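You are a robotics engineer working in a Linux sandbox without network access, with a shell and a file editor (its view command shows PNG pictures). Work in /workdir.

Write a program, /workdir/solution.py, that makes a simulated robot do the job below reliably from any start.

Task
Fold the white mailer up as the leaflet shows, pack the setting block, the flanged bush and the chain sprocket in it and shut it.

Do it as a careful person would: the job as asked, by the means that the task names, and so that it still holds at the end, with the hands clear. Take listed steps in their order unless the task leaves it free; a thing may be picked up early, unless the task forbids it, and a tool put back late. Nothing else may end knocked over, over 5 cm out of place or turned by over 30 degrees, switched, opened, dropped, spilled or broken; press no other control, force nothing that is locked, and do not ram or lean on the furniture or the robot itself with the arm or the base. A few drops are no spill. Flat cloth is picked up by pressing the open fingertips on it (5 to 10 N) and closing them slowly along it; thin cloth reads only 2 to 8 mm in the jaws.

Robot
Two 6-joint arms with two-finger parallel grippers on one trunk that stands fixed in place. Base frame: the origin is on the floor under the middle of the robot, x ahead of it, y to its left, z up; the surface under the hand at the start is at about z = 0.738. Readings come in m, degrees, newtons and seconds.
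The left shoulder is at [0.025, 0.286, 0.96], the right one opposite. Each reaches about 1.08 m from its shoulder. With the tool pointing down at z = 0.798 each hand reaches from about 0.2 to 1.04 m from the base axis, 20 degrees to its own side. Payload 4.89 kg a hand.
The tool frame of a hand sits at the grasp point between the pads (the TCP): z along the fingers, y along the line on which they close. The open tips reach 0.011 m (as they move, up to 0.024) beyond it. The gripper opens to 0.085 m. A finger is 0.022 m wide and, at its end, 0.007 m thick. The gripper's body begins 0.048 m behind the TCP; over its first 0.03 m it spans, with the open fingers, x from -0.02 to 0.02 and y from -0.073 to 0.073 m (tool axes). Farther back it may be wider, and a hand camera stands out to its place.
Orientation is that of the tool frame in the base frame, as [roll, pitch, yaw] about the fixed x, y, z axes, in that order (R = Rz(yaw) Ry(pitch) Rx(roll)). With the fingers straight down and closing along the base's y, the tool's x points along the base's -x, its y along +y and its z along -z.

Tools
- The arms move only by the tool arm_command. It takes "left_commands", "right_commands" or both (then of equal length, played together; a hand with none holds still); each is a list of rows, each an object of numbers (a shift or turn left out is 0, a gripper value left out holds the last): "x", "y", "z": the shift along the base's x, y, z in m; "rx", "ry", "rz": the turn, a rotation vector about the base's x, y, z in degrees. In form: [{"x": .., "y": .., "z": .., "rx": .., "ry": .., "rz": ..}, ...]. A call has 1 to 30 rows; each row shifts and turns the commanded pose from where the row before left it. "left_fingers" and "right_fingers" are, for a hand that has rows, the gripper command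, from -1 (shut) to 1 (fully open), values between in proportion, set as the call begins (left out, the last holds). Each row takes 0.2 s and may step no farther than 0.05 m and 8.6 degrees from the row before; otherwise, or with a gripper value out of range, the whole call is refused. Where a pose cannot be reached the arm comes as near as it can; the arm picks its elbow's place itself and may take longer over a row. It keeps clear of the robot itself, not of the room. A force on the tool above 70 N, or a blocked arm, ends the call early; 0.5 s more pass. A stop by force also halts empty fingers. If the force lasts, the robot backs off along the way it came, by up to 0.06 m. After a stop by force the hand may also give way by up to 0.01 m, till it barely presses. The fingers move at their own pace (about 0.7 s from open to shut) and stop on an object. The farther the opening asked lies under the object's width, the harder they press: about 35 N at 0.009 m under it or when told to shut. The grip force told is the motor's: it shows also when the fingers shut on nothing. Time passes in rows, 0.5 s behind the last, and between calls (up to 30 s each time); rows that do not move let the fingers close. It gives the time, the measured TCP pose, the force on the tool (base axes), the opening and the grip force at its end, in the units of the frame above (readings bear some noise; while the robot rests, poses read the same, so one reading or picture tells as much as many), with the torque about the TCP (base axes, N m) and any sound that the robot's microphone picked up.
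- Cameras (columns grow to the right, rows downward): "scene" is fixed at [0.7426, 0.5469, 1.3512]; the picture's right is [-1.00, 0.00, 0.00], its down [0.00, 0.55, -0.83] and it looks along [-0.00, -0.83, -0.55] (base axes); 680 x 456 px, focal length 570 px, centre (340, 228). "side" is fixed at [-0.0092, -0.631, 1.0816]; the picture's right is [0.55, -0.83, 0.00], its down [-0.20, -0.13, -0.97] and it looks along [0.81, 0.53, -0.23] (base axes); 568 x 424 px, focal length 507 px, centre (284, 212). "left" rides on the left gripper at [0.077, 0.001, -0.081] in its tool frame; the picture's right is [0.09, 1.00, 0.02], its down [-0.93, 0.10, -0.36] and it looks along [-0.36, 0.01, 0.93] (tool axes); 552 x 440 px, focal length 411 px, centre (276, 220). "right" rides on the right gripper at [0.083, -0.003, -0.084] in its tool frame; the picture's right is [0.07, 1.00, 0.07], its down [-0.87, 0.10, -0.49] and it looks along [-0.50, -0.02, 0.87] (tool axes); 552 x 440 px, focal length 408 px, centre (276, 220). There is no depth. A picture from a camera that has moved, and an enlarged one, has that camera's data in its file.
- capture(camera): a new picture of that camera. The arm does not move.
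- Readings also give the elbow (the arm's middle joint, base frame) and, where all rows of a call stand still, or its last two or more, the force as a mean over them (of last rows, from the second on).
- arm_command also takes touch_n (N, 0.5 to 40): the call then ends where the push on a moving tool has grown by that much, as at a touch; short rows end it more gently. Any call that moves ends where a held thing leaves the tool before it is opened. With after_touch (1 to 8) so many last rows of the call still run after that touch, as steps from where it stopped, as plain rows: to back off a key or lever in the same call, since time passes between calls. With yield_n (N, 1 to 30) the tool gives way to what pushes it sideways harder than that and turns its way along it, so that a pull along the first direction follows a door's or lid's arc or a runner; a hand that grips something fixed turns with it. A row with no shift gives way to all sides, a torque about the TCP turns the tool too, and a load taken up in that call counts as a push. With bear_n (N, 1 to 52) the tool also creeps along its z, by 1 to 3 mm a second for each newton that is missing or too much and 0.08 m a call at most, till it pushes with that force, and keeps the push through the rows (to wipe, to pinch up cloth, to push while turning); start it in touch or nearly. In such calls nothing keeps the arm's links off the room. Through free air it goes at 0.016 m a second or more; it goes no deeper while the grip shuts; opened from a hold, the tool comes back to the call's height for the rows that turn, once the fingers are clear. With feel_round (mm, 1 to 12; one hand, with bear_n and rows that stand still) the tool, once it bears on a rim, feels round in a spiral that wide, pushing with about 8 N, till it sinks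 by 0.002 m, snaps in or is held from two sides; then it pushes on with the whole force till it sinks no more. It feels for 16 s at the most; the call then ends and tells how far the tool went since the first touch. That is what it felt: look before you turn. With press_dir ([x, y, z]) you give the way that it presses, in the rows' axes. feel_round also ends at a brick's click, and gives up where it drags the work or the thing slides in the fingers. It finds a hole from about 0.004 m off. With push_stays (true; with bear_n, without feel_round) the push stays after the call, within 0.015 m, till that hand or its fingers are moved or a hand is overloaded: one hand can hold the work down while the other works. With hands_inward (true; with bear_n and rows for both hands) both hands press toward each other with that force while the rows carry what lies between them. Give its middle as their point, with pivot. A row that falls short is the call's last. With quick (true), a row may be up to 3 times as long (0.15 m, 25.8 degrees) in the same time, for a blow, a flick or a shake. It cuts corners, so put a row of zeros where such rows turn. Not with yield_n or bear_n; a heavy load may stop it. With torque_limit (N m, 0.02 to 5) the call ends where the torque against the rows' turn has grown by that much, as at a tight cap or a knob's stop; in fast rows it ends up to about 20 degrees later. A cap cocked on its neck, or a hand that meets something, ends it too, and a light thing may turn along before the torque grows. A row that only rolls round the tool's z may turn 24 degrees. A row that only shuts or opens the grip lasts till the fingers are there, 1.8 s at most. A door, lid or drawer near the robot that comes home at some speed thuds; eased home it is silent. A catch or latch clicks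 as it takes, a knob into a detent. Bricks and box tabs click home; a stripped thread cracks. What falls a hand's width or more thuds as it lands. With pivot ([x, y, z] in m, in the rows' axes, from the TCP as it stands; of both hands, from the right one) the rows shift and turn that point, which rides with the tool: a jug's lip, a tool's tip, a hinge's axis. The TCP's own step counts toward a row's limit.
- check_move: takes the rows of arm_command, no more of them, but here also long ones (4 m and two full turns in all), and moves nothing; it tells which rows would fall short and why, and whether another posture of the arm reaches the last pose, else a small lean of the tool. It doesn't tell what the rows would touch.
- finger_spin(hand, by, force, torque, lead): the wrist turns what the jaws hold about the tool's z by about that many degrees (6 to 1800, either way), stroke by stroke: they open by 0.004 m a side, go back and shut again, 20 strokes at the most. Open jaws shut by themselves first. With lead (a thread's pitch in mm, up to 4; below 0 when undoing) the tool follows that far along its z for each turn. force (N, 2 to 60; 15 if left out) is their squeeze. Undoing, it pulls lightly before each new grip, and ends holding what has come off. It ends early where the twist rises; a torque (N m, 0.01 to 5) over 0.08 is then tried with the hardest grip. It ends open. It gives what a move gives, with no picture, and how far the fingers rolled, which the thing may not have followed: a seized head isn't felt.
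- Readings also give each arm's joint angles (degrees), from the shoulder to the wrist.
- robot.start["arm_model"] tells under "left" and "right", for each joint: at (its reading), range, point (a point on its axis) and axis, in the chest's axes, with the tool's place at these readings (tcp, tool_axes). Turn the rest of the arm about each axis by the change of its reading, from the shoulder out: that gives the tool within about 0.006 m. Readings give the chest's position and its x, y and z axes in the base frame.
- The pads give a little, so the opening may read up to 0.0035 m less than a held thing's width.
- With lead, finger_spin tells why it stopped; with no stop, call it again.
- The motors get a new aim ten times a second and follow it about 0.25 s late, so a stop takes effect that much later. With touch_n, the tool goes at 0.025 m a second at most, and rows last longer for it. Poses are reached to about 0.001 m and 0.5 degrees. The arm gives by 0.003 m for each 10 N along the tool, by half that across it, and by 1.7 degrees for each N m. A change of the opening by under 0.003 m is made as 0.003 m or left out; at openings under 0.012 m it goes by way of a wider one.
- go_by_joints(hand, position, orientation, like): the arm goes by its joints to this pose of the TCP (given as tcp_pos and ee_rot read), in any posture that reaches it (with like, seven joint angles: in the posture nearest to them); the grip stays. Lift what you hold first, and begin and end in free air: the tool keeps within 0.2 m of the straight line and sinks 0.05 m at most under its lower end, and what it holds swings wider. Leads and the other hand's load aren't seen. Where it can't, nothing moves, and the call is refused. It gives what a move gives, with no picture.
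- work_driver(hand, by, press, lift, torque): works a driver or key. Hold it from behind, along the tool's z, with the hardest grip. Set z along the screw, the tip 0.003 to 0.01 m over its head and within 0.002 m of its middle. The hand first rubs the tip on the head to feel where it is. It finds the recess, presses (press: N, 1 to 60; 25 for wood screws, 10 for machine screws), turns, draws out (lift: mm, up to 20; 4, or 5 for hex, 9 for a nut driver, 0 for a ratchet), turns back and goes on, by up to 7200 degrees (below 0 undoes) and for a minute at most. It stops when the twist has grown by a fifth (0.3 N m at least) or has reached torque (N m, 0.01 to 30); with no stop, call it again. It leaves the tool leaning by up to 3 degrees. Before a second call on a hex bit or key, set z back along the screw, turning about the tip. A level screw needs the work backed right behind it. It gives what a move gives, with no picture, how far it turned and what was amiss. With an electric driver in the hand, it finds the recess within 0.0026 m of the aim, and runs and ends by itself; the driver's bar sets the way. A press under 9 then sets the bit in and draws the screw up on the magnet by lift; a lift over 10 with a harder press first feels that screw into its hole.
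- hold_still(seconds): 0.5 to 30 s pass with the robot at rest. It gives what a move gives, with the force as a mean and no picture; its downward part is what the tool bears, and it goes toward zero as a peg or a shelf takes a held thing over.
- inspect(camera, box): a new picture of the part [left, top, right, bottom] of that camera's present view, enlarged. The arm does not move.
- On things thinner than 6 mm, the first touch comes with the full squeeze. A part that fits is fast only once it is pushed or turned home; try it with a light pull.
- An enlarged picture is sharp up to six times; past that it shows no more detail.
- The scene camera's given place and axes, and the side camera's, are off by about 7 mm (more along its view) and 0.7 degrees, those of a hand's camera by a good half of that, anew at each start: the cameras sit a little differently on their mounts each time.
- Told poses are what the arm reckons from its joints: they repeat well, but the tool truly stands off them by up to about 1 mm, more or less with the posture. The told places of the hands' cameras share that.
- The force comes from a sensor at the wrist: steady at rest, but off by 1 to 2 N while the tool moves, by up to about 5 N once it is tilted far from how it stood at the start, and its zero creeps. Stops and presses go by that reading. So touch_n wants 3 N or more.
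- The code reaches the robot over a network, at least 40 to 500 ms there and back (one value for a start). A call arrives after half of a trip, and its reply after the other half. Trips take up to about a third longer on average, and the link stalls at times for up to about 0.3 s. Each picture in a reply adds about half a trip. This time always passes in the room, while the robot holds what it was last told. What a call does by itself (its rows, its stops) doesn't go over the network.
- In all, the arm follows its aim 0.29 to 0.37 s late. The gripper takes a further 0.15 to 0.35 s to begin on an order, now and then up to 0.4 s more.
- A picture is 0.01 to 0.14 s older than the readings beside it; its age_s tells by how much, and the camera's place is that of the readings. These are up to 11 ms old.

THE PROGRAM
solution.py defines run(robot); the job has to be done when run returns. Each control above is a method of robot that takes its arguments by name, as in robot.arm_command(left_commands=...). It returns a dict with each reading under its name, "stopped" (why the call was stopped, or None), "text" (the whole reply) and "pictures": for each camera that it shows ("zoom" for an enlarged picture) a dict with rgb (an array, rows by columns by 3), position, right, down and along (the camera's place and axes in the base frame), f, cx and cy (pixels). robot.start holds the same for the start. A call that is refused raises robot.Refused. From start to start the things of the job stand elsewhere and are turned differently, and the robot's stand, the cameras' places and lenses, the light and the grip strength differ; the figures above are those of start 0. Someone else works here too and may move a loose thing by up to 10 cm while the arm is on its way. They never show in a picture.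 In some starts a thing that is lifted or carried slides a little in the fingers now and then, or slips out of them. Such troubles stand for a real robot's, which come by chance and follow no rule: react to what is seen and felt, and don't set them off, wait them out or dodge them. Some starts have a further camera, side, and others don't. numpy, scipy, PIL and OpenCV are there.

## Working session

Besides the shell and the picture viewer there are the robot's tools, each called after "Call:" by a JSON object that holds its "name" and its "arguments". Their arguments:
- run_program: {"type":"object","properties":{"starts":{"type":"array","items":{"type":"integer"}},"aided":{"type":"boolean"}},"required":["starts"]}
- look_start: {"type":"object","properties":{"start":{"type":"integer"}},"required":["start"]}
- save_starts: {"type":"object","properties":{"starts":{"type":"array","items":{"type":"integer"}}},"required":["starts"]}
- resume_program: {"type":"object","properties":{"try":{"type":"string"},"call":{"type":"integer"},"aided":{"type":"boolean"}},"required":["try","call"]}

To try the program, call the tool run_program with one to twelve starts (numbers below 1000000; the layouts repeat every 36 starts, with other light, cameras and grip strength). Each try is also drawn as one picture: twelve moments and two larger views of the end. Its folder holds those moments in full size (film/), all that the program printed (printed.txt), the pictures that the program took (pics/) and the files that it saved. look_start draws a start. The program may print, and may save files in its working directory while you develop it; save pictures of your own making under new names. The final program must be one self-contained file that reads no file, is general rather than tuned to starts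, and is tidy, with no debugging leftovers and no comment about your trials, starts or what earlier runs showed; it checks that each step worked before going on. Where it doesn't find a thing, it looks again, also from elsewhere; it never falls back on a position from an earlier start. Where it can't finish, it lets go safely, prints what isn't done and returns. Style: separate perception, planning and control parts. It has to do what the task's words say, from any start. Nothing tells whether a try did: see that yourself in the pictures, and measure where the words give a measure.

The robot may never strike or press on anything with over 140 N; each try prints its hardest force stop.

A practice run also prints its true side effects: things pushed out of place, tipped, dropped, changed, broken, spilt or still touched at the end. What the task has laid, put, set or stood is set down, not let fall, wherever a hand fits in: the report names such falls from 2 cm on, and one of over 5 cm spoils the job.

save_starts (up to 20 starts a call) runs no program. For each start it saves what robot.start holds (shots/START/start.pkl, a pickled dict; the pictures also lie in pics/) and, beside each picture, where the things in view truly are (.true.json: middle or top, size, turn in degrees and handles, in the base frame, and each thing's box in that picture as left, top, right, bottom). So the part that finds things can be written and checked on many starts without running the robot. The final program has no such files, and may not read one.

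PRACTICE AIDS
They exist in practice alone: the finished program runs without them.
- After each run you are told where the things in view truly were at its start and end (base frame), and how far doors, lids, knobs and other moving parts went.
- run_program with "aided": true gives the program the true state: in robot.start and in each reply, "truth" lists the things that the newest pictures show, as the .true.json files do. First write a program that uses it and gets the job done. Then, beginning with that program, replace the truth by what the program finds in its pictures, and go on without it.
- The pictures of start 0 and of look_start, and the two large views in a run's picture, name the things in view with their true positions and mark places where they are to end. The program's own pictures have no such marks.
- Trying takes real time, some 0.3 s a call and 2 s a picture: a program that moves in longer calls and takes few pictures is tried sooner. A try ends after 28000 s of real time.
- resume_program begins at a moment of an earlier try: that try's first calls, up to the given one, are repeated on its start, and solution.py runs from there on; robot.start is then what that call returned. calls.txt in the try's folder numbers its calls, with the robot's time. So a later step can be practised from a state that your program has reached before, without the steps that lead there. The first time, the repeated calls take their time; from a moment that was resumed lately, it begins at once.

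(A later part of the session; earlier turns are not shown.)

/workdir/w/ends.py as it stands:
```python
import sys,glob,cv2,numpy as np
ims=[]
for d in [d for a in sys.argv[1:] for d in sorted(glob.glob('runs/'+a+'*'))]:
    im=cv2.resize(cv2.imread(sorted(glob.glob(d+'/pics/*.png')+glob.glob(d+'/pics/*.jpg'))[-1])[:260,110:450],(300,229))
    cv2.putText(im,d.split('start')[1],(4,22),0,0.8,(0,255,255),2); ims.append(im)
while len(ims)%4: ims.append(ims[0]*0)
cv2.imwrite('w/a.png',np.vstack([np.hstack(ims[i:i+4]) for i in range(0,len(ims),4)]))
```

View /workdir/w/a.png

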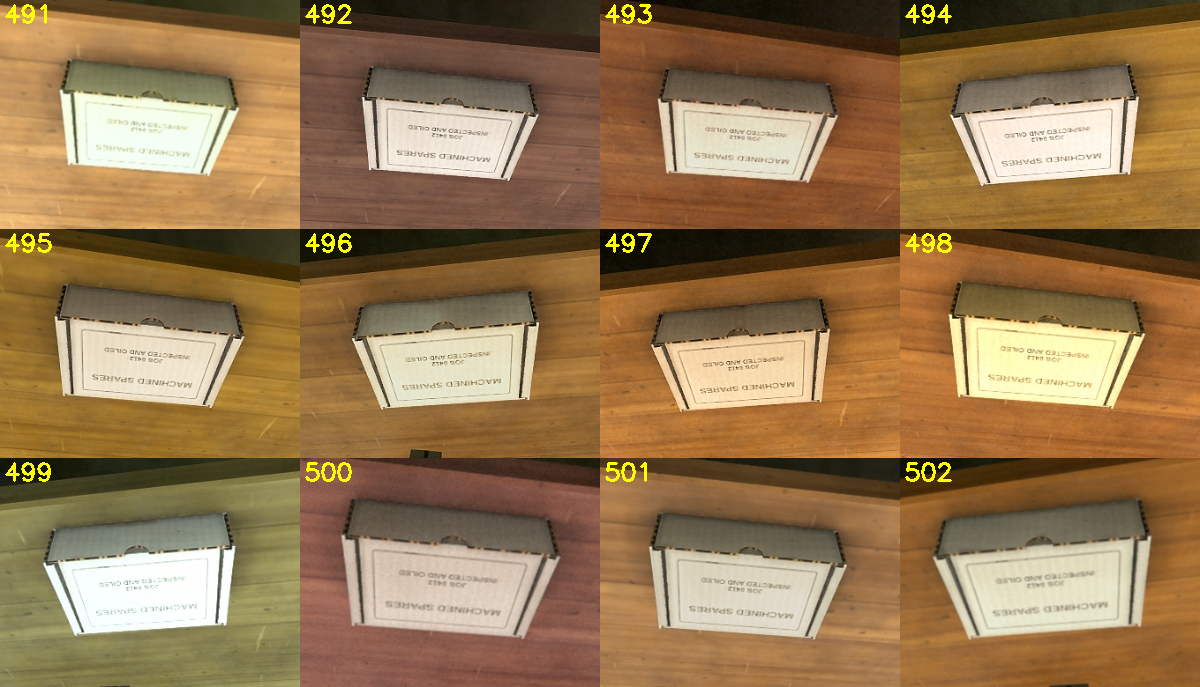

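Call:
{"name": "run_program", "arguments": {"starts": [515,516,517,518,519,520,521,522,523,524,525,526]}}

```text
start 515: the program ran to its end; ended at 1159 s after 533 calls; force stops 0; side effects: none; picture: runs/083_start515/film.png
truly, at the start (base frame, m): white mailer middle [0.74, 0.026, 0.741], turned 172.0 degrees; setting block middle [0.651, 0.231, 0.749], turned 38.0 degrees; white mailer inside top [0.74, 0.022, 0.742], turned 172.0 degrees; flanged bush middle [0.833, 0.32, 0.75], turned 167.0 degrees; chain sprocket middle [1.027, -0.237, 0.749], turned -92.0 degrees; white mailer right lid wing middle [0.631, -0.112, 0.741], turned to 0.0 degrees (shut 90.0, open 0.0); white mailer tuck flap middle [0.71, -0.193, 0.741], turned to -0.0 degrees (shut 90.0, open 0.0); white mailer right front ear middle [0.649, 0.113, 0.741], turned to -0.0 degrees (shut 90.0, open 0.0); white mailer lid middle [0.72, -0.124, 0.741], turned to -0.0 degrees (shut 90.0, open 0.0); white mailer right back ear middle [0.629, -0.034, 0.741], turned to 0.0 degrees (shut 90.0, open 0.0); white mailer front wall middle [0.75, 0.101, 0.741], turned to 0.0 degrees (shut 90.0, open 0.0); white mailer back wall middle [0.73, -0.05, 0.741], turned to -0.0 degrees (shut 90.0, open 0.0); white mailer left lid wing middle [0.808, -0.137, 0.741], turned to 0.0 degrees (shut 90.0, open 0.0); white mailer right wall top middle [0.606, 0.044, 0.741], turned to -0.0 degrees (shut 90.0, open 0.0); white mailer right inner wall middle [0.579, 0.048, 0.741], turned to -0.0 degrees (shut 90.0, open 0.0); white mailer right outer wall middle [0.633, 0.04, 0.741], turned to -0.0 degrees (shut 90.0, open 0.0)
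truly, at the end (base frame, m): white mailer middle [0.68, 0.016, 0.741], turned -81.0 degrees; setting block middle [0.66, -0.002, 0.751], turned 100.0 degrees; white mailer inside top [0.684, 0.017, 0.742], turned -81.0 degrees; flanged bush middle [0.707, -0.01, 0.753], turned -177.0 degrees; chain sprocket middle [0.694, 0.052, 0.751], turned -93.0 degrees
truly, parts that move: white mailer right lid wing turns from 90 (shut) to 0 (open) degrees: 0 at the start, 0 to 149.9 on the way, 89.6 at the end; white mailer tuck flap turns from 90 (shut) to 0 (open) degrees: -0 at the start, -0 to 97.9 on the way, 87.9 at the end; white mailer right front ear turns from 90 (shut) to 0 (open) degrees: -0 at the start, -5.5 to 166.5 on the way, 89.4 at the end; white mailer lid turns from 90 (shut) to 0 (open) degrees: -0 at the start, -1 to 91.5 on the way, 91.5 at the end; white mailer right back ear turns from 90 (shut) to 0 (open) degrees: 0 at the start, -1.4 to 165.2 on the way, 89.4 at the end; white mailer front wall turns from 90 (shut) to 0 (open) degrees: 0 at the start, 0 to 137.5 on the way, 89.3 at the end; white mailer back wall turns from 90 (shut) to 0 (open) degrees: -0 at the start, -0 to 137.1 on the way, 91.2 at the end; white mailer left lid wing turns from 90 (shut) to 0 (open) degrees: 0 at the start, -3.2 to 154.7 on the way, 92.7 at the end
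The mailer is folded, packed and shut.

start 516: the program ran to its end; ended at 1278 s after 523 calls; force stops 0; side effects: none; picture: runs/083_start516/film.png
truly, at the start (base frame, m): white mailer middle [0.776, 0.251, 0.745], turned 130.0 degrees; setting block middle [0.831, 0.431, 0.753], turned 169.0 degrees; white mailer inside top [0.773, 0.248, 0.747], turned 130.0 degrees; flanged bush middle [0.87, 0.515, 0.753], turned 98.0 degrees; chain sprocket middle [0.764, -0.048, 0.753], turned 33.0 degrees; white mailer tuck flap middle [0.607, 0.109, 0.745], turned to -0.0 degrees (shut 90.0, open 0.0); white mailer lid middle [0.661, 0.154, 0.745], turned to -0.0 degrees (shut 90.0, open 0.0); white mailer left lid wing middle [0.718, 0.085, 0.745], turned to 0.0 degrees (shut 90.0, open 0.0); white mailer right inner wall middle [0.672, 0.376, 0.745], turned to 0.0 degrees (shut 90.0, open 0.0); white mailer right wall top middle [0.689, 0.355, 0.745], turned to 0.0 degrees (shut 90.0, open 0.0); white mailer right lid wing middle [0.603, 0.222, 0.745], turned to 0.0 degrees (shut 90.0, open 0.0); white mailer right back ear middle [0.654, 0.281, 0.745], turned to 0.0 degrees (shut 90.0, open 0.0); white mailer right outer wall middle [0.707, 0.334, 0.745], turned to -0.0 degrees (shut 90.0, open 0.0); white mailer back wall middle [0.718, 0.202, 0.745], turned to -0.0 degrees (shut 90.0, open 0.0); white mailer left back ear middle [0.785, 0.125, 0.745], turned to 0.0 degrees (shut 90.0, open 0.0); white mailer right front ear middle [0.768, 0.377, 0.745], turned to -0.0 degrees (shut 90.0, open 0.0)
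truly, at the end (base frame, m): white mailer middle [0.717, 0.016, 0.745], turned -82.0 degrees; setting block middle [0.699, -0.001, 0.756], turned 98.0 degrees; white mailer inside top [0.721, 0.017, 0.747], turned -82.0 degrees; flanged bush middle [0.746, -0.011, 0.756], turned 98.0 degrees; chain sprocket middle [0.736, 0.05, 0.756], turned 24.0 degrees
truly, parts that move: white mailer tuck flap turns from 90 (shut) to 0 (open) degrees: -0 at the start, -0 to 96.5 on the way, 87.9 at the end; white mailer lid turns from 90 (shut) to 0 (open) degrees: -0 at the start, -0.8 to 91.5 on the way, 91.5 at the end; white mailer left lid wing turns from 90 (shut) to 0 (open) degrees: 0 at the start, -3.5 to 158.1 on the way, 94.8 at the end; white mailer right inner wall turns from 90 (shut) to 0 (open) degrees: 0 at the start, 0 to 107.9 on the way, 85 at the end; white mailer right wall top turns from 90 (shut) to 0 (open) degrees: 0 at the start, 0 to 99.4 on the way, 94.1 at the end; white mailer right lid wing turns from 90 (shut) to 0 (open) degrees: 0 at the start, 0 to 153.7 on the way, 92 at the end; white mailer right back ear turns from 90 (shut) to 0 (open) degrees: 0 at the start, -1.4 to 172 on the way, 89.4 at the end; white mailer right outer wall turns from 90 (shut) to 0 (open) degrees: -0 at the start, -0.7 to 90.5 on the way, 89.4 at the end
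The mailer is folded, packed and shut.

start 517: the program ran to its end; ended at 1174 s after 486 calls; force stops 0; side effects: none; picture: runs/083_start517/film.png
truly, at the start (base frame, m): white mailer middle [0.792, 0.178, 0.742], turned -95.0 degrees; setting block middle [0.895, 0.413, 0.751], turned 4.0 degrees; white mailer inside top [0.796, 0.177, 0.744], turned -95.0 degrees; flanged bush middle [0.71, 0.4, 0.75], turned 99.0 degrees; chain sprocket middle [0.975, -0.293, 0.75], turned 103.0 degrees; white mailer right front ear middle [0.708, 0.083, 0.742], turned to -0.0 degrees (shut 90.0, open 0.0); white mailer right inner wall middle [0.777, 0.016, 0.742], turned to 0.0 degrees (shut 90.0, open 0.0); white mailer left front ear middle [0.727, 0.286, 0.742], turned to -0.0 degrees (shut 90.0, open 0.0); white mailer right wall top middle [0.779, 0.042, 0.742], turned to -0.0 degrees (shut 90.0, open 0.0); white mailer front wall middle [0.717, 0.185, 0.742], turned to 0.0 degrees (shut 90.0, open 0.0); white mailer right outer wall middle [0.782, 0.07, 0.742], turned to -0.0 degrees (shut 90.0, open 0.0); white mailer left outer wall middle [0.802, 0.285, 0.742], turned to -0.0 degrees (shut 90.0, open 0.0); white mailer left wall top middle [0.805, 0.313, 0.742], turned to -0.0 degrees (shut 90.0, open 0.0); white mailer left inner wall middle [0.807, 0.34, 0.742], turned to 0.0 degrees (shut 90.0, open 0.0); white mailer right back ear middle [0.857, 0.069, 0.742], turned to 0.0 degrees (shut 90.0, open 0.0)
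truly, at the end (base frame, m): white mailer middle [0.712, 0.008, 0.742], turned -85.0 degrees; setting block middle [0.69, -0.007, 0.754], turned 95.0 degrees; white mailer inside top [0.716, 0.008, 0.744], turned -85.0 degrees; flanged bush middle [0.739, -0.02, 0.753], turned 105.0 degrees; chain sprocket middle [0.731, 0.043, 0.753], turned 99.0 degrees
truly, parts that move: white mailer right front ear turns from 90 (shut) to 0 (open) degrees: -0 at the start, -5.1 to 172 on the way, 89.4 at the end; white mailer right inner wall turns from 90 (shut) to 0 (open) degrees: 0 at the start, 0 to 109.6 on the way, 85 at the end; white mailer left front ear turns from 90 (shut) to 0 (open) degrees: -0 at the start, -2.5 to 172 on the way, 89.4 at the end; white mailer right wall top turns from 90 (shut) to 0 (open) degrees: -0 at the start, -0 to 99.5 on the way, 94.2 at the end; white mailer front wall turns from 90 (shut) to 0 (open) degrees: 0 at the start, 0 to 137.4 on the way, 89.3 at the end; white mailer right outer wall turns from 90 (shut) to 0 (open) degrees: -0 at the start, -0.5 to 90.5 on the way, 89.4 at the end; white mailer left outer wall turns from 90 (shut) to 0 (open) degrees: -0 at the start, -1.9 to 90.5 on the way, 89.4 at the end; white mailer left wall top turns from 90 (shut) to 0 (open) degrees: -0 at the start, -0 to 95.4 on the way, 92.9 at the end
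The mailer is folded, packed and shut.

start 518: the program ran to its end; ended at 1230 s after 513 calls; force stops 0; side effects: none; picture: runs/083_start518/film.png
truly, at the start (base frame, m): white mailer middle [0.803, -0.184, 0.742], turned 14.0 degrees; setting block middle [0.92, 0.071, 0.751], turned -37.0 degrees; white mailer inside top [0.802, -0.18, 0.744], turned 14.0 degrees; flanged bush middle [0.847, -0.301, 0.751], turned -150.0 degrees; chain sprocket middle [0.862, 0.208, 0.751], turned -18.0 degrees; white mailer left front ear middle [0.722, -0.281, 0.742], turned to -0.0 degrees (shut 90.0, open 0.0); white mailer left inner wall middle [0.645, -0.224, 0.742], turned to 0.0 degrees (shut 90.0, open 0.0); white mailer left wall top middle [0.671, -0.217, 0.742], turned to -0.0 degrees (shut 90.0, open 0.0); white mailer left outer wall middle [0.698, -0.21, 0.742], turned to -0.0 degrees (shut 90.0, open 0.0); white mailer front wall middle [0.821, -0.258, 0.742], turned to 0.0 degrees (shut 90.0, open 0.0); white mailer left back ear middle [0.686, -0.136, 0.742], turned to 0.0 degrees (shut 90.0, open 0.0); white mailer tuck flap middle [0.75, 0.03, 0.742], turned to -0.0 degrees (shut 90.0, open 0.0); white mailer left lid wing middle [0.68, -0.059, 0.742], turned to 0.0 degrees (shut 90.0, open 0.0); white mailer back wall middle [0.785, -0.11, 0.742], turned to -0.0 degrees (shut 90.0, open 0.0); white mailer right front ear middle [0.92, -0.232, 0.742], turned to -0.0 degrees (shut 90.0, open 0.0); white mailer lid middle [0.767, -0.038, 0.742], turned to -0.0 degrees (shut 90.0, open 0.0)
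truly, at the end (base frame, m): white mailer middle [0.662, 0.003, 0.742], turned -87.0 degrees; setting block middle [0.639, -0.011, 0.754], turned -87.0 degrees; white mailer inside top [0.666, 0.003, 0.744], turned -87.0 degrees; flanged bush middle [0.687, -0.026, 0.754], turned -152.0 degrees; chain sprocket middle [0.683, 0.037, 0.754], turned -1.0 degrees
truly, parts that move: white mailer left front ear turns from 90 (shut) to 0 (open) degrees: -0 at the start, -2.8 to 164.8 on the way, 89.4 at the end; white mailer left inner wall turns from 90 (shut) to 0 (open) degrees: 0 at the start, 0 to 108.3 on the way, 85.8 at the end; white mailer left wall top turns from 90 (shut) to 0 (open) degrees: -0 at the start, -0 to 98 on the way, 93.4 at the end; white mailer left outer wall turns from 90 (shut) to 0 (open) degrees: -0 at the start, -1.9 to 90.4 on the way, 89.4 at the end; white mailer front wall turns from 90 (shut) to 0 (open) degrees: 0 at the start, 0 to 137.6 on the way, 89.3 at the end; white mailer left back ear turns from 90 (shut) to 0 (open) degrees: 0 at the start, -6.2 to 165.9 on the way, 89.4 at the end; white mailer tuck flap turns from 90 (shut) to 0 (open) degrees: -0 at the start, -0 to 96.8 on the way, 87.9 at the end; white mailer left lid wing turns from 90 (shut) to 0 (open) degrees: 0 at the start, -3.9 to 154.2 on the way, 92.4 at the end
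The mailer is folded, packed and shut.

start 519: the program ran to its end; ended at 1135 s after 526 calls; force stops 0; side effects: none; picture: runs/083_start519/film.png
truly, at the start (base frame, m): white mailer middle [0.785, 0.011, 0.743], turned -121.0 degrees; setting block middle [0.832, 0.259, 0.751], turned -144.0 degrees; white mailer inside top [0.788, 0.009, 0.745], turned -121.0 degrees; flanged bush middle [0.776, -0.208, 0.752], turned 0.0 degrees; chain sprocket middle [0.965, 0.105, 0.751], turned -164.0 degrees; white mailer left front ear middle [0.774, 0.137, 0.743], turned to -0.0 degrees (shut 90.0, open 0.0); white mailer right inner wall middle [0.7, -0.128, 0.743], turned to 0.0 degrees (shut 90.0, open 0.0); white mailer right wall top middle [0.714, -0.105, 0.743], turned to -0.0 degrees (shut 90.0, open 0.0); white mailer right outer wall middle [0.729, -0.081, 0.743], turned to -0.0 degrees (shut 90.0, open 0.0); white mailer left inner wall middle [0.87, 0.15, 0.743], turned to 0.0 degrees (shut 90.0, open 0.0); white mailer left wall top middle [0.855, 0.127, 0.743], turned to -0.0 degrees (shut 90.0, open 0.0); white mailer front wall middle [0.72, 0.051, 0.743], turned to 0.0 degrees (shut 90.0, open 0.0); white mailer right back ear middle [0.795, -0.115, 0.743], turned to 0.0 degrees (shut 90.0, open 0.0); white mailer left outer wall middle [0.841, 0.103, 0.743], turned to -0.0 degrees (shut 90.0, open 0.0); white mailer right front ear middle [0.668, -0.037, 0.743], turned to -0.0 degrees (shut 90.0, open 0.0); white mailer right lid wing middle [0.868, -0.144, 0.743], turned to 0.0 degrees (shut 90.0, open 0.0)
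truly, at the end (base frame, m): white mailer middle [0.678, -0.015, 0.743], turned -101.0 degrees; setting block middle [0.654, -0.024, 0.753], turned -101.0 degrees; white mailer inside top [0.682, -0.015, 0.745], turned -101.0 degrees; flanged bush middle [0.695, -0.048, 0.755], turned -21.0 degrees; chain sprocket middle [0.706, 0.012, 0.754], turned -156.0 degrees
truly, parts that move: white mailer left front ear turns from 90 (shut) to 0 (open) degrees: -0 at the start, -5.9 to 166.5 on the way, 89.4 at the end; white mailer right inner wall turns from 90 (shut) to 0 (open) degrees: 0 at the start, 0 to 108 on the way, 85.9 at the end; white mailer right wall top turns from 90 (shut) to 0 (open) degrees: -0 at the start, -0 to 97.8 on the way, 93.2 at the end; white mailer right outer wall turns from 90 (shut) to 0 (open) degrees: -0 at the start, -1.9 to 90.5 on the way, 89.4 at the end; white mailer left inner wall turns from 90 (shut) to 0 (open) degrees: 0 at the start, 0 to 108.1 on the way, 85.1 at the end; white mailer left wall top turns from 90 (shut) to 0 (open) degrees: -0 at the start, -0 to 99.4 on the way, 94.1 at the end; white mailer front wall turns from 90 (shut) to 0 (open) degrees: 0 at the start, -0.1 to 137.7 on the way, 89.3 at the end; white mailer right back ear turns from 90 (shut) to 0 (open) degrees: 0 at the start, -5.9 to 166.5 on the way, 89.4 at the end
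The mailer is folded, packed and shut.

start 520: the program ran to its end; ended at 1282 s after 607 calls; force stops 0; side effects: none; picture: runs/083_start520/film.png
truly, at the start (base frame, m): white mailer middle [0.748, 0.048, 0.748], turned -71.0 degrees; setting block middle [1.016, 0.165, 0.755], turned 60.0 degrees; white mailer inside top [0.752, 0.049, 0.749], turned -71.0 degrees; flanged bush middle [0.695, -0.262, 0.756], turned -23.0 degrees; chain sprocket middle [0.78, 0.263, 0.756], turned -174.0 degrees; white mailer left inner wall middle [0.697, 0.202, 0.748], turned to 0.0 degrees (shut 90.0, open 0.0); white mailer left wall top middle [0.705, 0.176, 0.748], turned to -0.0 degrees (shut 90.0, open 0.0); white mailer left outer wall middle [0.714, 0.15, 0.748], turned to -0.0 degrees (shut 90.0, open 0.0); white mailer left back ear middle [0.787, 0.168, 0.748], turned to 0.0 degrees (shut 90.0, open 0.0); white mailer left front ear middle [0.645, 0.121, 0.748], turned to -0.0 degrees (shut 90.0, open 0.0); white mailer right front ear middle [0.71, -0.073, 0.748], turned to -0.0 degrees (shut 90.0, open 0.0); white mailer right inner wall middle [0.8, -0.107, 0.748], turned to 0.0 degrees (shut 90.0, open 0.0); white mailer right wall top middle [0.792, -0.081, 0.748], turned to -0.0 degrees (shut 90.0, open 0.0); white mailer left lid wing middle [0.864, 0.181, 0.748], turned to 0.0 degrees (shut 90.0, open 0.0); white mailer right outer wall middle [0.783, -0.055, 0.748], turned to -0.0 degrees (shut 90.0, open 0.0); white mailer back wall middle [0.821, 0.072, 0.748], turned to -0.0 degrees (shut 90.0, open 0.0)
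truly, at the end (base frame, m): white mailer middle [0.686, -0.01, 0.747], turned -99.0 degrees; setting block middle [0.662, -0.02, 0.758], turned 81.0 degrees; white mailer inside top [0.69, -0.01, 0.749], turned -99.0 degrees; flanged bush middle [0.705, -0.043, 0.759], turned -62.0 degrees; chain sprocket middle [0.712, 0.019, 0.759], turned -177.0 degrees
truly, parts that move: white mailer left inner wall turns from 90 (shut) to 0 (open) degrees: 0 at the start, 0 to 108.6 on the way, 85 at the end; white mailer left wall top turns from 90 (shut) to 0 (open) degrees: -0 at the start, -0 to 99.5 on the way, 94.2 at the end; white mailer left outer wall turns from 90 (shut) to 0 (open) degrees: -0 at the start, -0.7 to 90.5 on the way, 89.4 at the end; white mailer left back ear turns from 90 (shut) to 0 (open) degrees: 0 at the start, -1.4 to 167.1 on the way, 89.4 at the end; white mailer left front ear turns from 90 (shut) to 0 (open) degrees: -0 at the start, -6.8 to 172 on the way, 89.4 at the end; white mailer right front ear turns from 90 (shut) to 0 (open) degrees: -0 at the start, -3.3 to 165.1 on the way, 89.4 at the end; white mailer right inner wall turns from 90 (shut) to 0 (open) degrees: 0 at the start, 0 to 108.5 on the way, 85.8 at the end; white mailer right wall top turns from 90 (shut) to 0 (open) degrees: -0 at the start, -0 to 98.2 on the way, 93.3 at the end
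The flanged bush slipped out of the fingers and is looked for again.
The mailer is folded, packed and shut.

start 521: the program ran to its end; ended at 1228 s after 524 calls; force stops 0; side effects: none; picture: runs/083_start521/film.png
truly, at the start (base frame, m): white mailer middle [0.802, -0.019, 0.739], turned 33.0 degrees; setting block middle [0.924, 0.349, 0.748], turned -42.0 degrees; white mailer inside top [0.8, -0.016, 0.741], turned 33.0 degrees; flanged bush middle [0.833, -0.35, 0.748], turned -1.0 degrees; chain sprocket middle [0.825, 0.211, 0.747], turned 158.0 degrees; white mailer left inner wall middle [0.666, -0.108, 0.739], turned to 0.0 degrees (shut 90.0, open 0.0); white mailer left wall top middle [0.688, -0.093, 0.739], turned to -0.0 degrees (shut 90.0, open 0.0); white mailer tuck flap middle [0.682, 0.167, 0.739], turned to -0.0 degrees (shut 90.0, open 0.0); white mailer left outer wall middle [0.712, -0.078, 0.739], turned to -0.0 degrees (shut 90.0, open 0.0); white mailer left back ear middle [0.676, -0.012, 0.739], turned to 0.0 degrees (shut 90.0, open 0.0); white mailer right lid wing middle [0.795, 0.157, 0.739], turned to 0.0 degrees (shut 90.0, open 0.0); white mailer left front ear middle [0.757, -0.137, 0.739], turned to -0.0 degrees (shut 90.0, open 0.0); white mailer lid middle [0.72, 0.107, 0.739], turned to -0.0 degrees (shut 90.0, open 0.0); white mailer left lid wing middle [0.645, 0.059, 0.739], turned to 0.0 degrees (shut 90.0, open 0.0); white mailer right back ear middle [0.847, 0.099, 0.739], turned to 0.0 degrees (shut 90.0, open 0.0); white mailer back wall middle [0.761, 0.045, 0.739], turned to -0.0 degrees (shut 90.0, open 0.0)
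truly, at the end (base frame, m): white mailer middle [0.664, 0.002, 0.739], turned -90.0 degrees; setting block middle [0.641, -0.01, 0.75], turned -90.0 degrees; white mailer inside top [0.668, 0.002, 0.741], turned -90.0 degrees; flanged bush middle [0.684, -0.027, 0.751], turned -10.0 degrees; chain sprocket middle [0.685, 0.035, 0.75], turned 168.0 degrees
truly, parts that move: white mailer left inner wall turns from 90 (shut) to 0 (open) degrees: 0 at the start, 0 to 107.9 on the way, 85 at the end; white mailer left wall top turns from 90 (shut) to 0 (open) degrees: -0 at the start, -0.1 to 99.4 on the way, 94.2 at the end; white mailer tuck flap turns from 90 (shut) to 0 (open) degrees: -0 at the start, -0 to 97.4 on the way, 87.9 at the end; white mailer left outer wall turns from 90 (shut) to 0 (open) degrees: -0 at the start, -0.6 to 90.5 on the way, 89.4 at the end; white mailer left back ear turns from 90 (shut) to 0 (open) degrees: 0 at the start, -1.2 to 172 on the way, 89.4 at the end; white mailer right lid wing turns from 90 (shut) to 0 (open) degrees: 0 at the start, -3.7 to 154.8 on the way, 92.8 at the end; white mailer left front ear turns from 90 (shut) to 0 (open) degrees: -0 at the start, -6 to 172 on the way, 89.4 at the end; white mailer lid turns from 90 (shut) to 0 (open) degrees: -0 at the start, -1.1 to 91.5 on the way, 91.5 at the end
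The mailer is folded, packed and shut.

start 522: the program ran to its end; ended at 1127 s after 510 calls; force stops 0; side effects: none; picture: runs/083_start522/film.png
truly, at the start (base frame, m): white mailer middle [0.77, 0.145, 0.739], turned -96.0 degrees; setting block middle [0.827, -0.098, 0.748], turned 167.0 degrees; white mailer inside top [0.774, 0.145, 0.741], turned -96.0 degrees; flanged bush middle [0.781, 0.546, 0.747], turned -180.0 degrees; chain sprocket middle [0.827, 0.479, 0.747], turned -47.0 degrees; white mailer left inner wall middle [0.787, 0.307, 0.739], turned to 0.0 degrees (shut 90.0, open 0.0); white mailer right front ear middle [0.685, 0.052, 0.739], turned to -0.0 degrees (shut 90.0, open 0.0); white mailer left front ear middle [0.707, 0.255, 0.739], turned to -0.0 degrees (shut 90.0, open 0.0); white mailer left wall top middle [0.785, 0.28, 0.739], turned to -0.0 degrees (shut 90.0, open 0.0); white mailer right inner wall middle [0.753, -0.017, 0.739], turned to 0.0 degrees (shut 90.0, open 0.0); white mailer right wall top middle [0.756, 0.01, 0.739], turned to -0.0 degrees (shut 90.0, open 0.0); white mailer left outer wall middle [0.782, 0.253, 0.739], turned to -0.0 degrees (shut 90.0, open 0.0); white mailer right outer wall middle [0.759, 0.038, 0.739], turned to -0.0 degrees (shut 90.0, open 0.0); white mailer front wall middle [0.695, 0.153, 0.739], turned to 0.0 degrees (shut 90.0, open 0.0); white mailer left back ear middle [0.855, 0.239, 0.739], turned to 0.0 degrees (shut 90.0, open 0.0); white mailer right back ear middle [0.833, 0.036, 0.739], turned to 0.0 degrees (shut 90.0, open 0.0)
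truly, at the end (base frame, m): white mailer middle [0.709, 0.018, 0.739], turned -75.0 degrees; setting block middle [0.691, -0.001, 0.751], turned 105.0 degrees; white mailer inside top [0.713, 0.019, 0.741], turned -75.0 degrees; flanged bush middle [0.739, -0.006, 0.75], turned -174.0 degrees; chain sprocket middle [0.722, 0.055, 0.75], turned -40.0 degrees
truly, parts that move: white mailer left inner wall turns from 90 (shut) to 0 (open) degrees: 0 at the start, 0 to 108.8 on the way, 85.9 at the end; white mailer right front ear turns from 90 (shut) to 0 (open) degrees: -0 at the start, -6 to 165.5 on the way, 89.4 at the end; white mailer left front ear turns from 90 (shut) to 0 (open) degrees: -0 at the start, -3.1 to 166.5 on the way, 89.4 at the end; white mailer left wall top turns from 90 (shut) to 0 (open) degrees: -0 at the start, -0 to 97.3 on the way, 93.3 at the end; white mailer right inner wall turns from 90 (shut) to 0 (open) degrees: 0 at the start, 0 to 108.5 on the way, 85.1 at the end; white mailer right wall top turns from 90 (shut) to 0 (open) degrees: -0 at the start, -0 to 99.4 on the way, 94.1 at the end; white mailer left outer wall turns from 90 (shut) to 0 (open) degrees: -0 at the start, -1.8 to 90.5 on the way, 89.4 at the end; white mailer right outer wall turns from 90 (shut) to 0 (open) degrees: -0 at the start, -0.6 to 90.5 on the way, 89.4 at the end
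The mailer is folded, packed and shut.

start 523: the program ran to its end; ended at 1175 s after 505 calls; force stops 0; side effects: none; picture: runs/083_start523/film.png
truly, at the start (base frame, m): white mailer middle [0.752, 0.075, 0.743], turned -107.0 degrees; setting block middle [0.764, 0.295, 0.751], turned -156.0 degrees; white mailer inside top [0.756, 0.074, 0.745], turned -107.0 degrees; flanged bush middle [0.833, 0.307, 0.753], turned 165.0 degrees; chain sprocket middle [0.807, -0.352, 0.751], turned 132.0 degrees; white mailer right inner wall middle [0.706, -0.081, 0.743], turned to 0.0 degrees (shut 90.0, open 0.0); white mailer right wall top middle [0.714, -0.055, 0.743], turned to -0.0 degrees (shut 90.0, open 0.0); white mailer right front ear middle [0.652, -0.001, 0.743], turned to -0.0 degrees (shut 90.0, open 0.0); white mailer right outer wall middle [0.721, -0.028, 0.743], turned to -0.0 degrees (shut 90.0, open 0.0); white mailer left front ear middle [0.71, 0.194, 0.743], turned to -0.0 degrees (shut 90.0, open 0.0); white mailer right back ear middle [0.795, -0.044, 0.743], turned to 0.0 degrees (shut 90.0, open 0.0); white mailer left inner wall middle [0.799, 0.231, 0.743], turned to 0.0 degrees (shut 90.0, open 0.0); white mailer front wall middle [0.68, 0.097, 0.743], turned to 0.0 degrees (shut 90.0, open 0.0); white mailer left wall top middle [0.791, 0.205, 0.743], turned to -0.0 degrees (shut 90.0, open 0.0); white mailer left outer wall middle [0.783, 0.179, 0.743], turned to -0.0 degrees (shut 90.0, open 0.0); white mailer right lid wing middle [0.872, -0.054, 0.743], turned to 0.0 degrees (shut 90.0, open 0.0)
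truly, at the end (base frame, m): white mailer middle [0.686, 0.015, 0.743], turned -85.0 degrees; setting block middle [0.666, 0.001, 0.754], turned -85.0 degrees; white mailer inside top [0.69, 0.016, 0.745], turned -85.0 degrees; flanged bush middle [0.711, -0.011, 0.755], turned 177.0 degrees; chain sprocket middle [0.704, 0.05, 0.754], turned 131.0 degrees
truly, parts that move: white mailer right inner wall turns from 90 (shut) to 0 (open) degrees: 0 at the start, 0 to 108.3 on the way, 85.3 at the end; white mailer right wall top turns from 90 (shut) to 0 (open) degrees: -0 at the start, -0.1 to 99.3 on the way, 93.8 at the end; white mailer right front ear turns from 90 (shut) to 0 (open) degrees: -0 at the start, -5.7 to 166.4 on the way, 89.4 at the end; white mailer right outer wall turns from 90 (shut) to 0 (open) degrees: -0 at the start, -0.6 to 90.4 on the way, 89.4 at the end; white mailer left front ear turns from 90 (shut) to 0 (open) degrees: -0 at the start, -2.8 to 172 on the way, 89.4 at the end; white mailer right back ear turns from 90 (shut) to 0 (open) degrees: 0 at the start, -1.3 to 164.6 on the way, 89.4 at the end; white mailer left inner wall turns from 90 (shut) to 0 (open) degrees: 0 at the start, 0 to 108.3 on the way, 85.8 at the end; white mailer front wall turns from 90 (shut) to 0 (open) degrees: 0 at the start, -0.1 to 137.6 on the way, 89.3 at the end
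The mailer is folded, packed and shut.

start 524: the program ran to its end; ended at 1346 s after 570 calls; force stops 0; side effects: none; picture: runs/083_start524/film.png
truly, at the start (base frame, m): white mailer middle [0.736, 0.183, 0.733], turned -59.0 degrees; setting block middle [0.837, 0.511, 0.742], turned 116.0 degrees; white mailer inside top [0.74, 0.186, 0.735], turned -59.0 degrees; flanged bush middle [0.836, -0.073, 0.742], turned -37.0 degrees; chain sprocket middle [0.766, 0.415, 0.741], turned 106.0 degrees; white mailer right front ear middle [0.724, 0.058, 0.733], turned to -0.0 degrees (shut 90.0, open 0.0); white mailer front wall middle [0.671, 0.145, 0.733], turned to 0.0 degrees (shut 90.0, open 0.0); white mailer left inner wall middle [0.653, 0.323, 0.733], turned to 0.0 degrees (shut 90.0, open 0.0); white mailer right outer wall middle [0.791, 0.091, 0.733], turned to -0.0 degrees (shut 90.0, open 0.0); white mailer left wall top middle [0.667, 0.3, 0.733], turned to -0.0 degrees (shut 90.0, open 0.0); white mailer right wall top middle [0.806, 0.067, 0.733], turned to -0.0 degrees (shut 90.0, open 0.0); white mailer right inner wall middle [0.819, 0.044, 0.733], turned to 0.0 degrees (shut 90.0, open 0.0); white mailer left front ear middle [0.62, 0.233, 0.733], turned to -0.0 degrees (shut 90.0, open 0.0); white mailer left outer wall middle [0.681, 0.276, 0.733], turned to -0.0 degrees (shut 90.0, open 0.0); white mailer left back ear middle [0.748, 0.309, 0.733], turned to 0.0 degrees (shut 90.0, open 0.0); white mailer right back ear middle [0.853, 0.134, 0.733], turned to 0.0 degrees (shut 90.0, open 0.0)
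truly, at the end (base frame, m): white mailer middle [0.718, 0.018, 0.733], turned -79.0 degrees; setting block middle [0.697, -0.001, 0.745], turned 101.0 degrees; white mailer inside top [0.722, 0.019, 0.735], turned -79.0 degrees; flanged bush middle [0.749, -0.008, 0.745], turned -42.0 degrees; chain sprocket middle [0.734, 0.054, 0.744], turned 139.0 degrees
truly, parts that move: white mailer right front ear turns from 90 (shut) to 0 (open) degrees: -0 at the start, -6.1 to 164.6 on the way, 89.4 at the end; white mailer front wall turns from 90 (shut) to 0 (open) degrees: 0 at the start, 0 to 137.7 on the way, 89.3 at the end; white mailer left inner wall turns from 90 (shut) to 0 (open) degrees: 0 at the start, 0 to 108.3 on the way, 85.8 at the end; white mailer right outer wall turns from 90 (shut) to 0 (open) degrees: -0 at the start, -0.7 to 90.4 on the way, 89.4 at the end; white mailer left wall top turns from 90 (shut) to 0 (open) degrees: -0 at the start, -0 to 98.9 on the way, 93.3 at the end; white mailer right wall top turns from 90 (shut) to 0 (open) degrees: -0 at the start, -0 to 99.4 on the way, 94.1 at the end; white mailer right inner wall turns from 90 (shut) to 0 (open) degrees: 0 at the start, 0 to 108 on the way, 85.1 at the end; white mailer left front ear turns from 90 (shut) to 0 (open) degrees: -0 at the start, -2.9 to 168.3 on the way, 89.4 at the end
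The chain sprocket slipped out of the fingers and is looked for again.
The chain sprocket slipped out of the fingers and is looked for again.
The chain sprocket slipped out of the fingers and is looked for again.
The mailer is folded, packed and shut.

start 525: the program ran to its end; ended at 1111 s after 511 calls; force stops 0; side effects: none; picture: runs/083_start525/film.png
truly, at the start (base frame, m): white mailer middle [0.744, 0.069, 0.738], turned 17.0 degrees; setting block middle [0.756, -0.153, 0.745], turned -40.0 degrees; white mailer inside top [0.743, 0.073, 0.739], turned 17.0 degrees; flanged bush middle [0.816, 0.409, 0.746], turned -9.0 degrees; chain sprocket middle [0.753, 0.356, 0.745], turned 132.0 degrees; white mailer left inner wall middle [0.588, 0.023, 0.738], turned to -0.0 degrees (shut 90.0, open 0.0); white mailer left front ear middle [0.668, -0.031, 0.738], turned to -0.0 degrees (shut 90.0, open 0.0); white mailer left wall top middle [0.614, 0.031, 0.738], turned to -0.0 degrees (shut 90.0, open 0.0); white mailer left outer wall middle [0.641, 0.039, 0.738], turned to -0.0 degrees (shut 90.0, open 0.0); white mailer left back ear middle [0.625, 0.112, 0.738], turned to 0.0 degrees (shut 90.0, open 0.0); white mailer front wall middle [0.766, -0.003, 0.738], turned to 0.0 degrees (shut 90.0, open 0.0); white mailer tuck flap middle [0.681, 0.281, 0.738], turned to -0.0 degrees (shut 90.0, open 0.0); white mailer left lid wing middle [0.615, 0.189, 0.738], turned to 0.0 degrees (shut 90.0, open 0.0); white mailer back wall middle [0.723, 0.142, 0.738], turned to -0.0 degrees (shut 90.0, open 0.0); white mailer lid middle [0.701, 0.214, 0.738], turned to -0.0 degrees (shut 90.0, open 0.0); white mailer right front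 ear middle [0.864, 0.027, 0.738], turned to -0.0 degrees (shut 90.0, open 0.0)
truly, at the end (base frame, m): white mailer middle [0.676, -0.006, 0.738], turned -94.0 degrees; setting block middle [0.656, -0.019, 0.748], turned -94.0 degrees; white mailer inside top [0.68, -0.007, 0.739], turned -94.0 degrees; flanged bush middle [0.698, -0.038, 0.748], turned -12.0 degrees; chain sprocket middle [0.7, 0.024, 0.748], turned 133.0 degrees
truly, parts that move: white mailer left inner wall turns from 90 (shut) to 0 (open) degrees: -0 at the start, -0 to 108.2 on the way, 85.1 at the end; white mailer left front ear turns from 90 (shut) to 0 (open) degrees: -0 at the start, -5 to 163.9 on the way, 89.4 at the end; white mailer left wall top turns from 90 (shut) to 0 (open) degrees: -0 at the start, -0.1 to 99.4 on the way, 94.1 at the end; white mailer left outer wall turns from 90 (shut) to 0 (open) degrees: -0 at the start, -0.6 to 90.4 on the way, 89.4 at the end; white mailer left back ear turns from 90 (shut) to 0 (open) degrees: 0 at the start, -1.4 to 164.7 on the way, 89.4 at the end; white mailer front wall turns from 90 (shut) to 0 (open) degrees: 0 at the start, 0 to 137.4 on the way, 89.3 at the end; white mailer tuck flap turns from 90 (shut) to 0 (open) degrees: -0 at the start, -0 to 97.8 on the way, 87.9 at the end; white mailer left lid wing turns from 90 (shut) to 0 (open) degrees: 0 at the start, 0 to 153.6 on the way, 92 at the end
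The mailer is folded, packed and shut.

start 526: the program ran to its end; ended at 1099 s after 512 calls; force stops 0; side effects: none; picture: runs/083_start526/film.png
truly, at the start (base frame, m): white mailer middle [0.782, 0.045, 0.75], turned -4.0 degrees; setting block middle [0.743, 0.463, 0.757], turned -24.0 degrees; white mailer inside top [0.782, 0.049, 0.751], turned -4.0 degrees; flanged bush middle [0.633, 0.412, 0.759], turned -75.0 degrees; chain sprocket middle [0.914, -0.101, 0.758], turned -53.0 degrees; white mailer left front ear middle [0.675, -0.022, 0.75], turned to -0.0 degrees (shut 90.0, open 0.0); white mailer left inner wall middle [0.62, 0.057, 0.75], turned to -0.0 degrees (shut 90.0, open 0.0); white mailer left wall top middle [0.647, 0.055, 0.75], turned to -0.0 degrees (shut 90.0, open 0.0); white mailer left outer wall middle [0.674, 0.053, 0.75], turned to -0.0 degrees (shut 90.0, open 0.0); white mailer front wall middle [0.777, -0.03, 0.75], turned to 0.0 degrees (shut 90.0, open 0.0); white mailer left back ear middle [0.686, 0.127, 0.75], turned to 0.0 degrees (shut 90.0, open 0.0); white mailer tuck flap middle [0.798, 0.266, 0.75], turned to -0.0 degrees (shut 90.0, open 0.0); white mailer left lid wing middle [0.704, 0.203, 0.75], turned to 0.0 degrees (shut 90.0, open 0.0); white mailer back wall middle [0.788, 0.121, 0.75], turned to -0.0 degrees (shut 90.0, open 0.0); white mailer right front ear middle [0.879, -0.037, 0.75], turned to -0.0 degrees (shut 90.0, open 0.0); white mailer lid middle [0.793, 0.195, 0.75], turned to -0.0 degrees (shut 90.0, open 0.0)
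truly, at the end (base frame, m): white mailer middle [0.686, 0.018, 0.75], turned -79.0 degrees; setting block middle [0.665, 0.0, 0.76], turned -79.0 degrees; white mailer inside top [0.689, 0.019, 0.751], turned -79.0 degrees; flanged bush middle [0.712, -0.007, 0.762], turned -64.0 degrees; chain sprocket middle [0.702, 0.055, 0.761], turned -60.0 degrees
truly, parts that move: white mailer left front ear turns from 90 (shut) to 0 (open) degrees: -0 at the start, -3 to 166.3 on the way, 89.4 at the end; white mailer left inner wall turns from 90 (shut) to 0 (open) degrees: -0 at the start, -0 to 108.8 on the way, 86 at the end; white mailer left wall top turns from 90 (shut) to 0 (open) degrees: -0 at the start, -0 to 97.5 on the way, 93.2 at the end; white mailer left outer wall turns from 90 (shut) to 0 (open) degrees: -0 at the start, -1.8 to 90.5 on the way, 89.4 at the end; white mailer front wall turns from 90 (shut) to 0 (open) degrees: 0 at the start, 0 to 137.8 on the way, 89.3 at the end; white mailer left back ear turns from 90 (shut) to 0 (open) degrees: 0 at the start, -4.7 to 164.8 on the way, 89.4 at the end; white mailer tuck flap turns from 90 (shut) to 0 (open) degrees: -0 at the start, -0 to 97.3 on the way, 87.9 at the end; white mailer left lid wing turns from 90 (shut) to 0 (open) degrees: 0 at the start, -3.1 to 155.5 on the way, 93.2 at the end
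The mailer is folded, packed and shut.
```

```bash
cd /workdir && cmp solution.py w/solution_082.py && echo same && python w/ends.py 083 && cat runs/083_start524/printed.txt runs/083_start520/printed.txt; grep -nE "open\(|imwrite|\.save\(|pickle|truth|np\.load" solution.py | head
```

```text
same
The chain sprocket slipped out of the fingers and is looked for again.
The chain sprocket slipped out of the fingers and is looked for again.
The chain sprocket slipped out of the fingers and is looked for again.
The mailer is folded, packed and shut.
The flanged bush slipped out of the fingers and is looked for again.
The mailer is folded, packed and shut.
```

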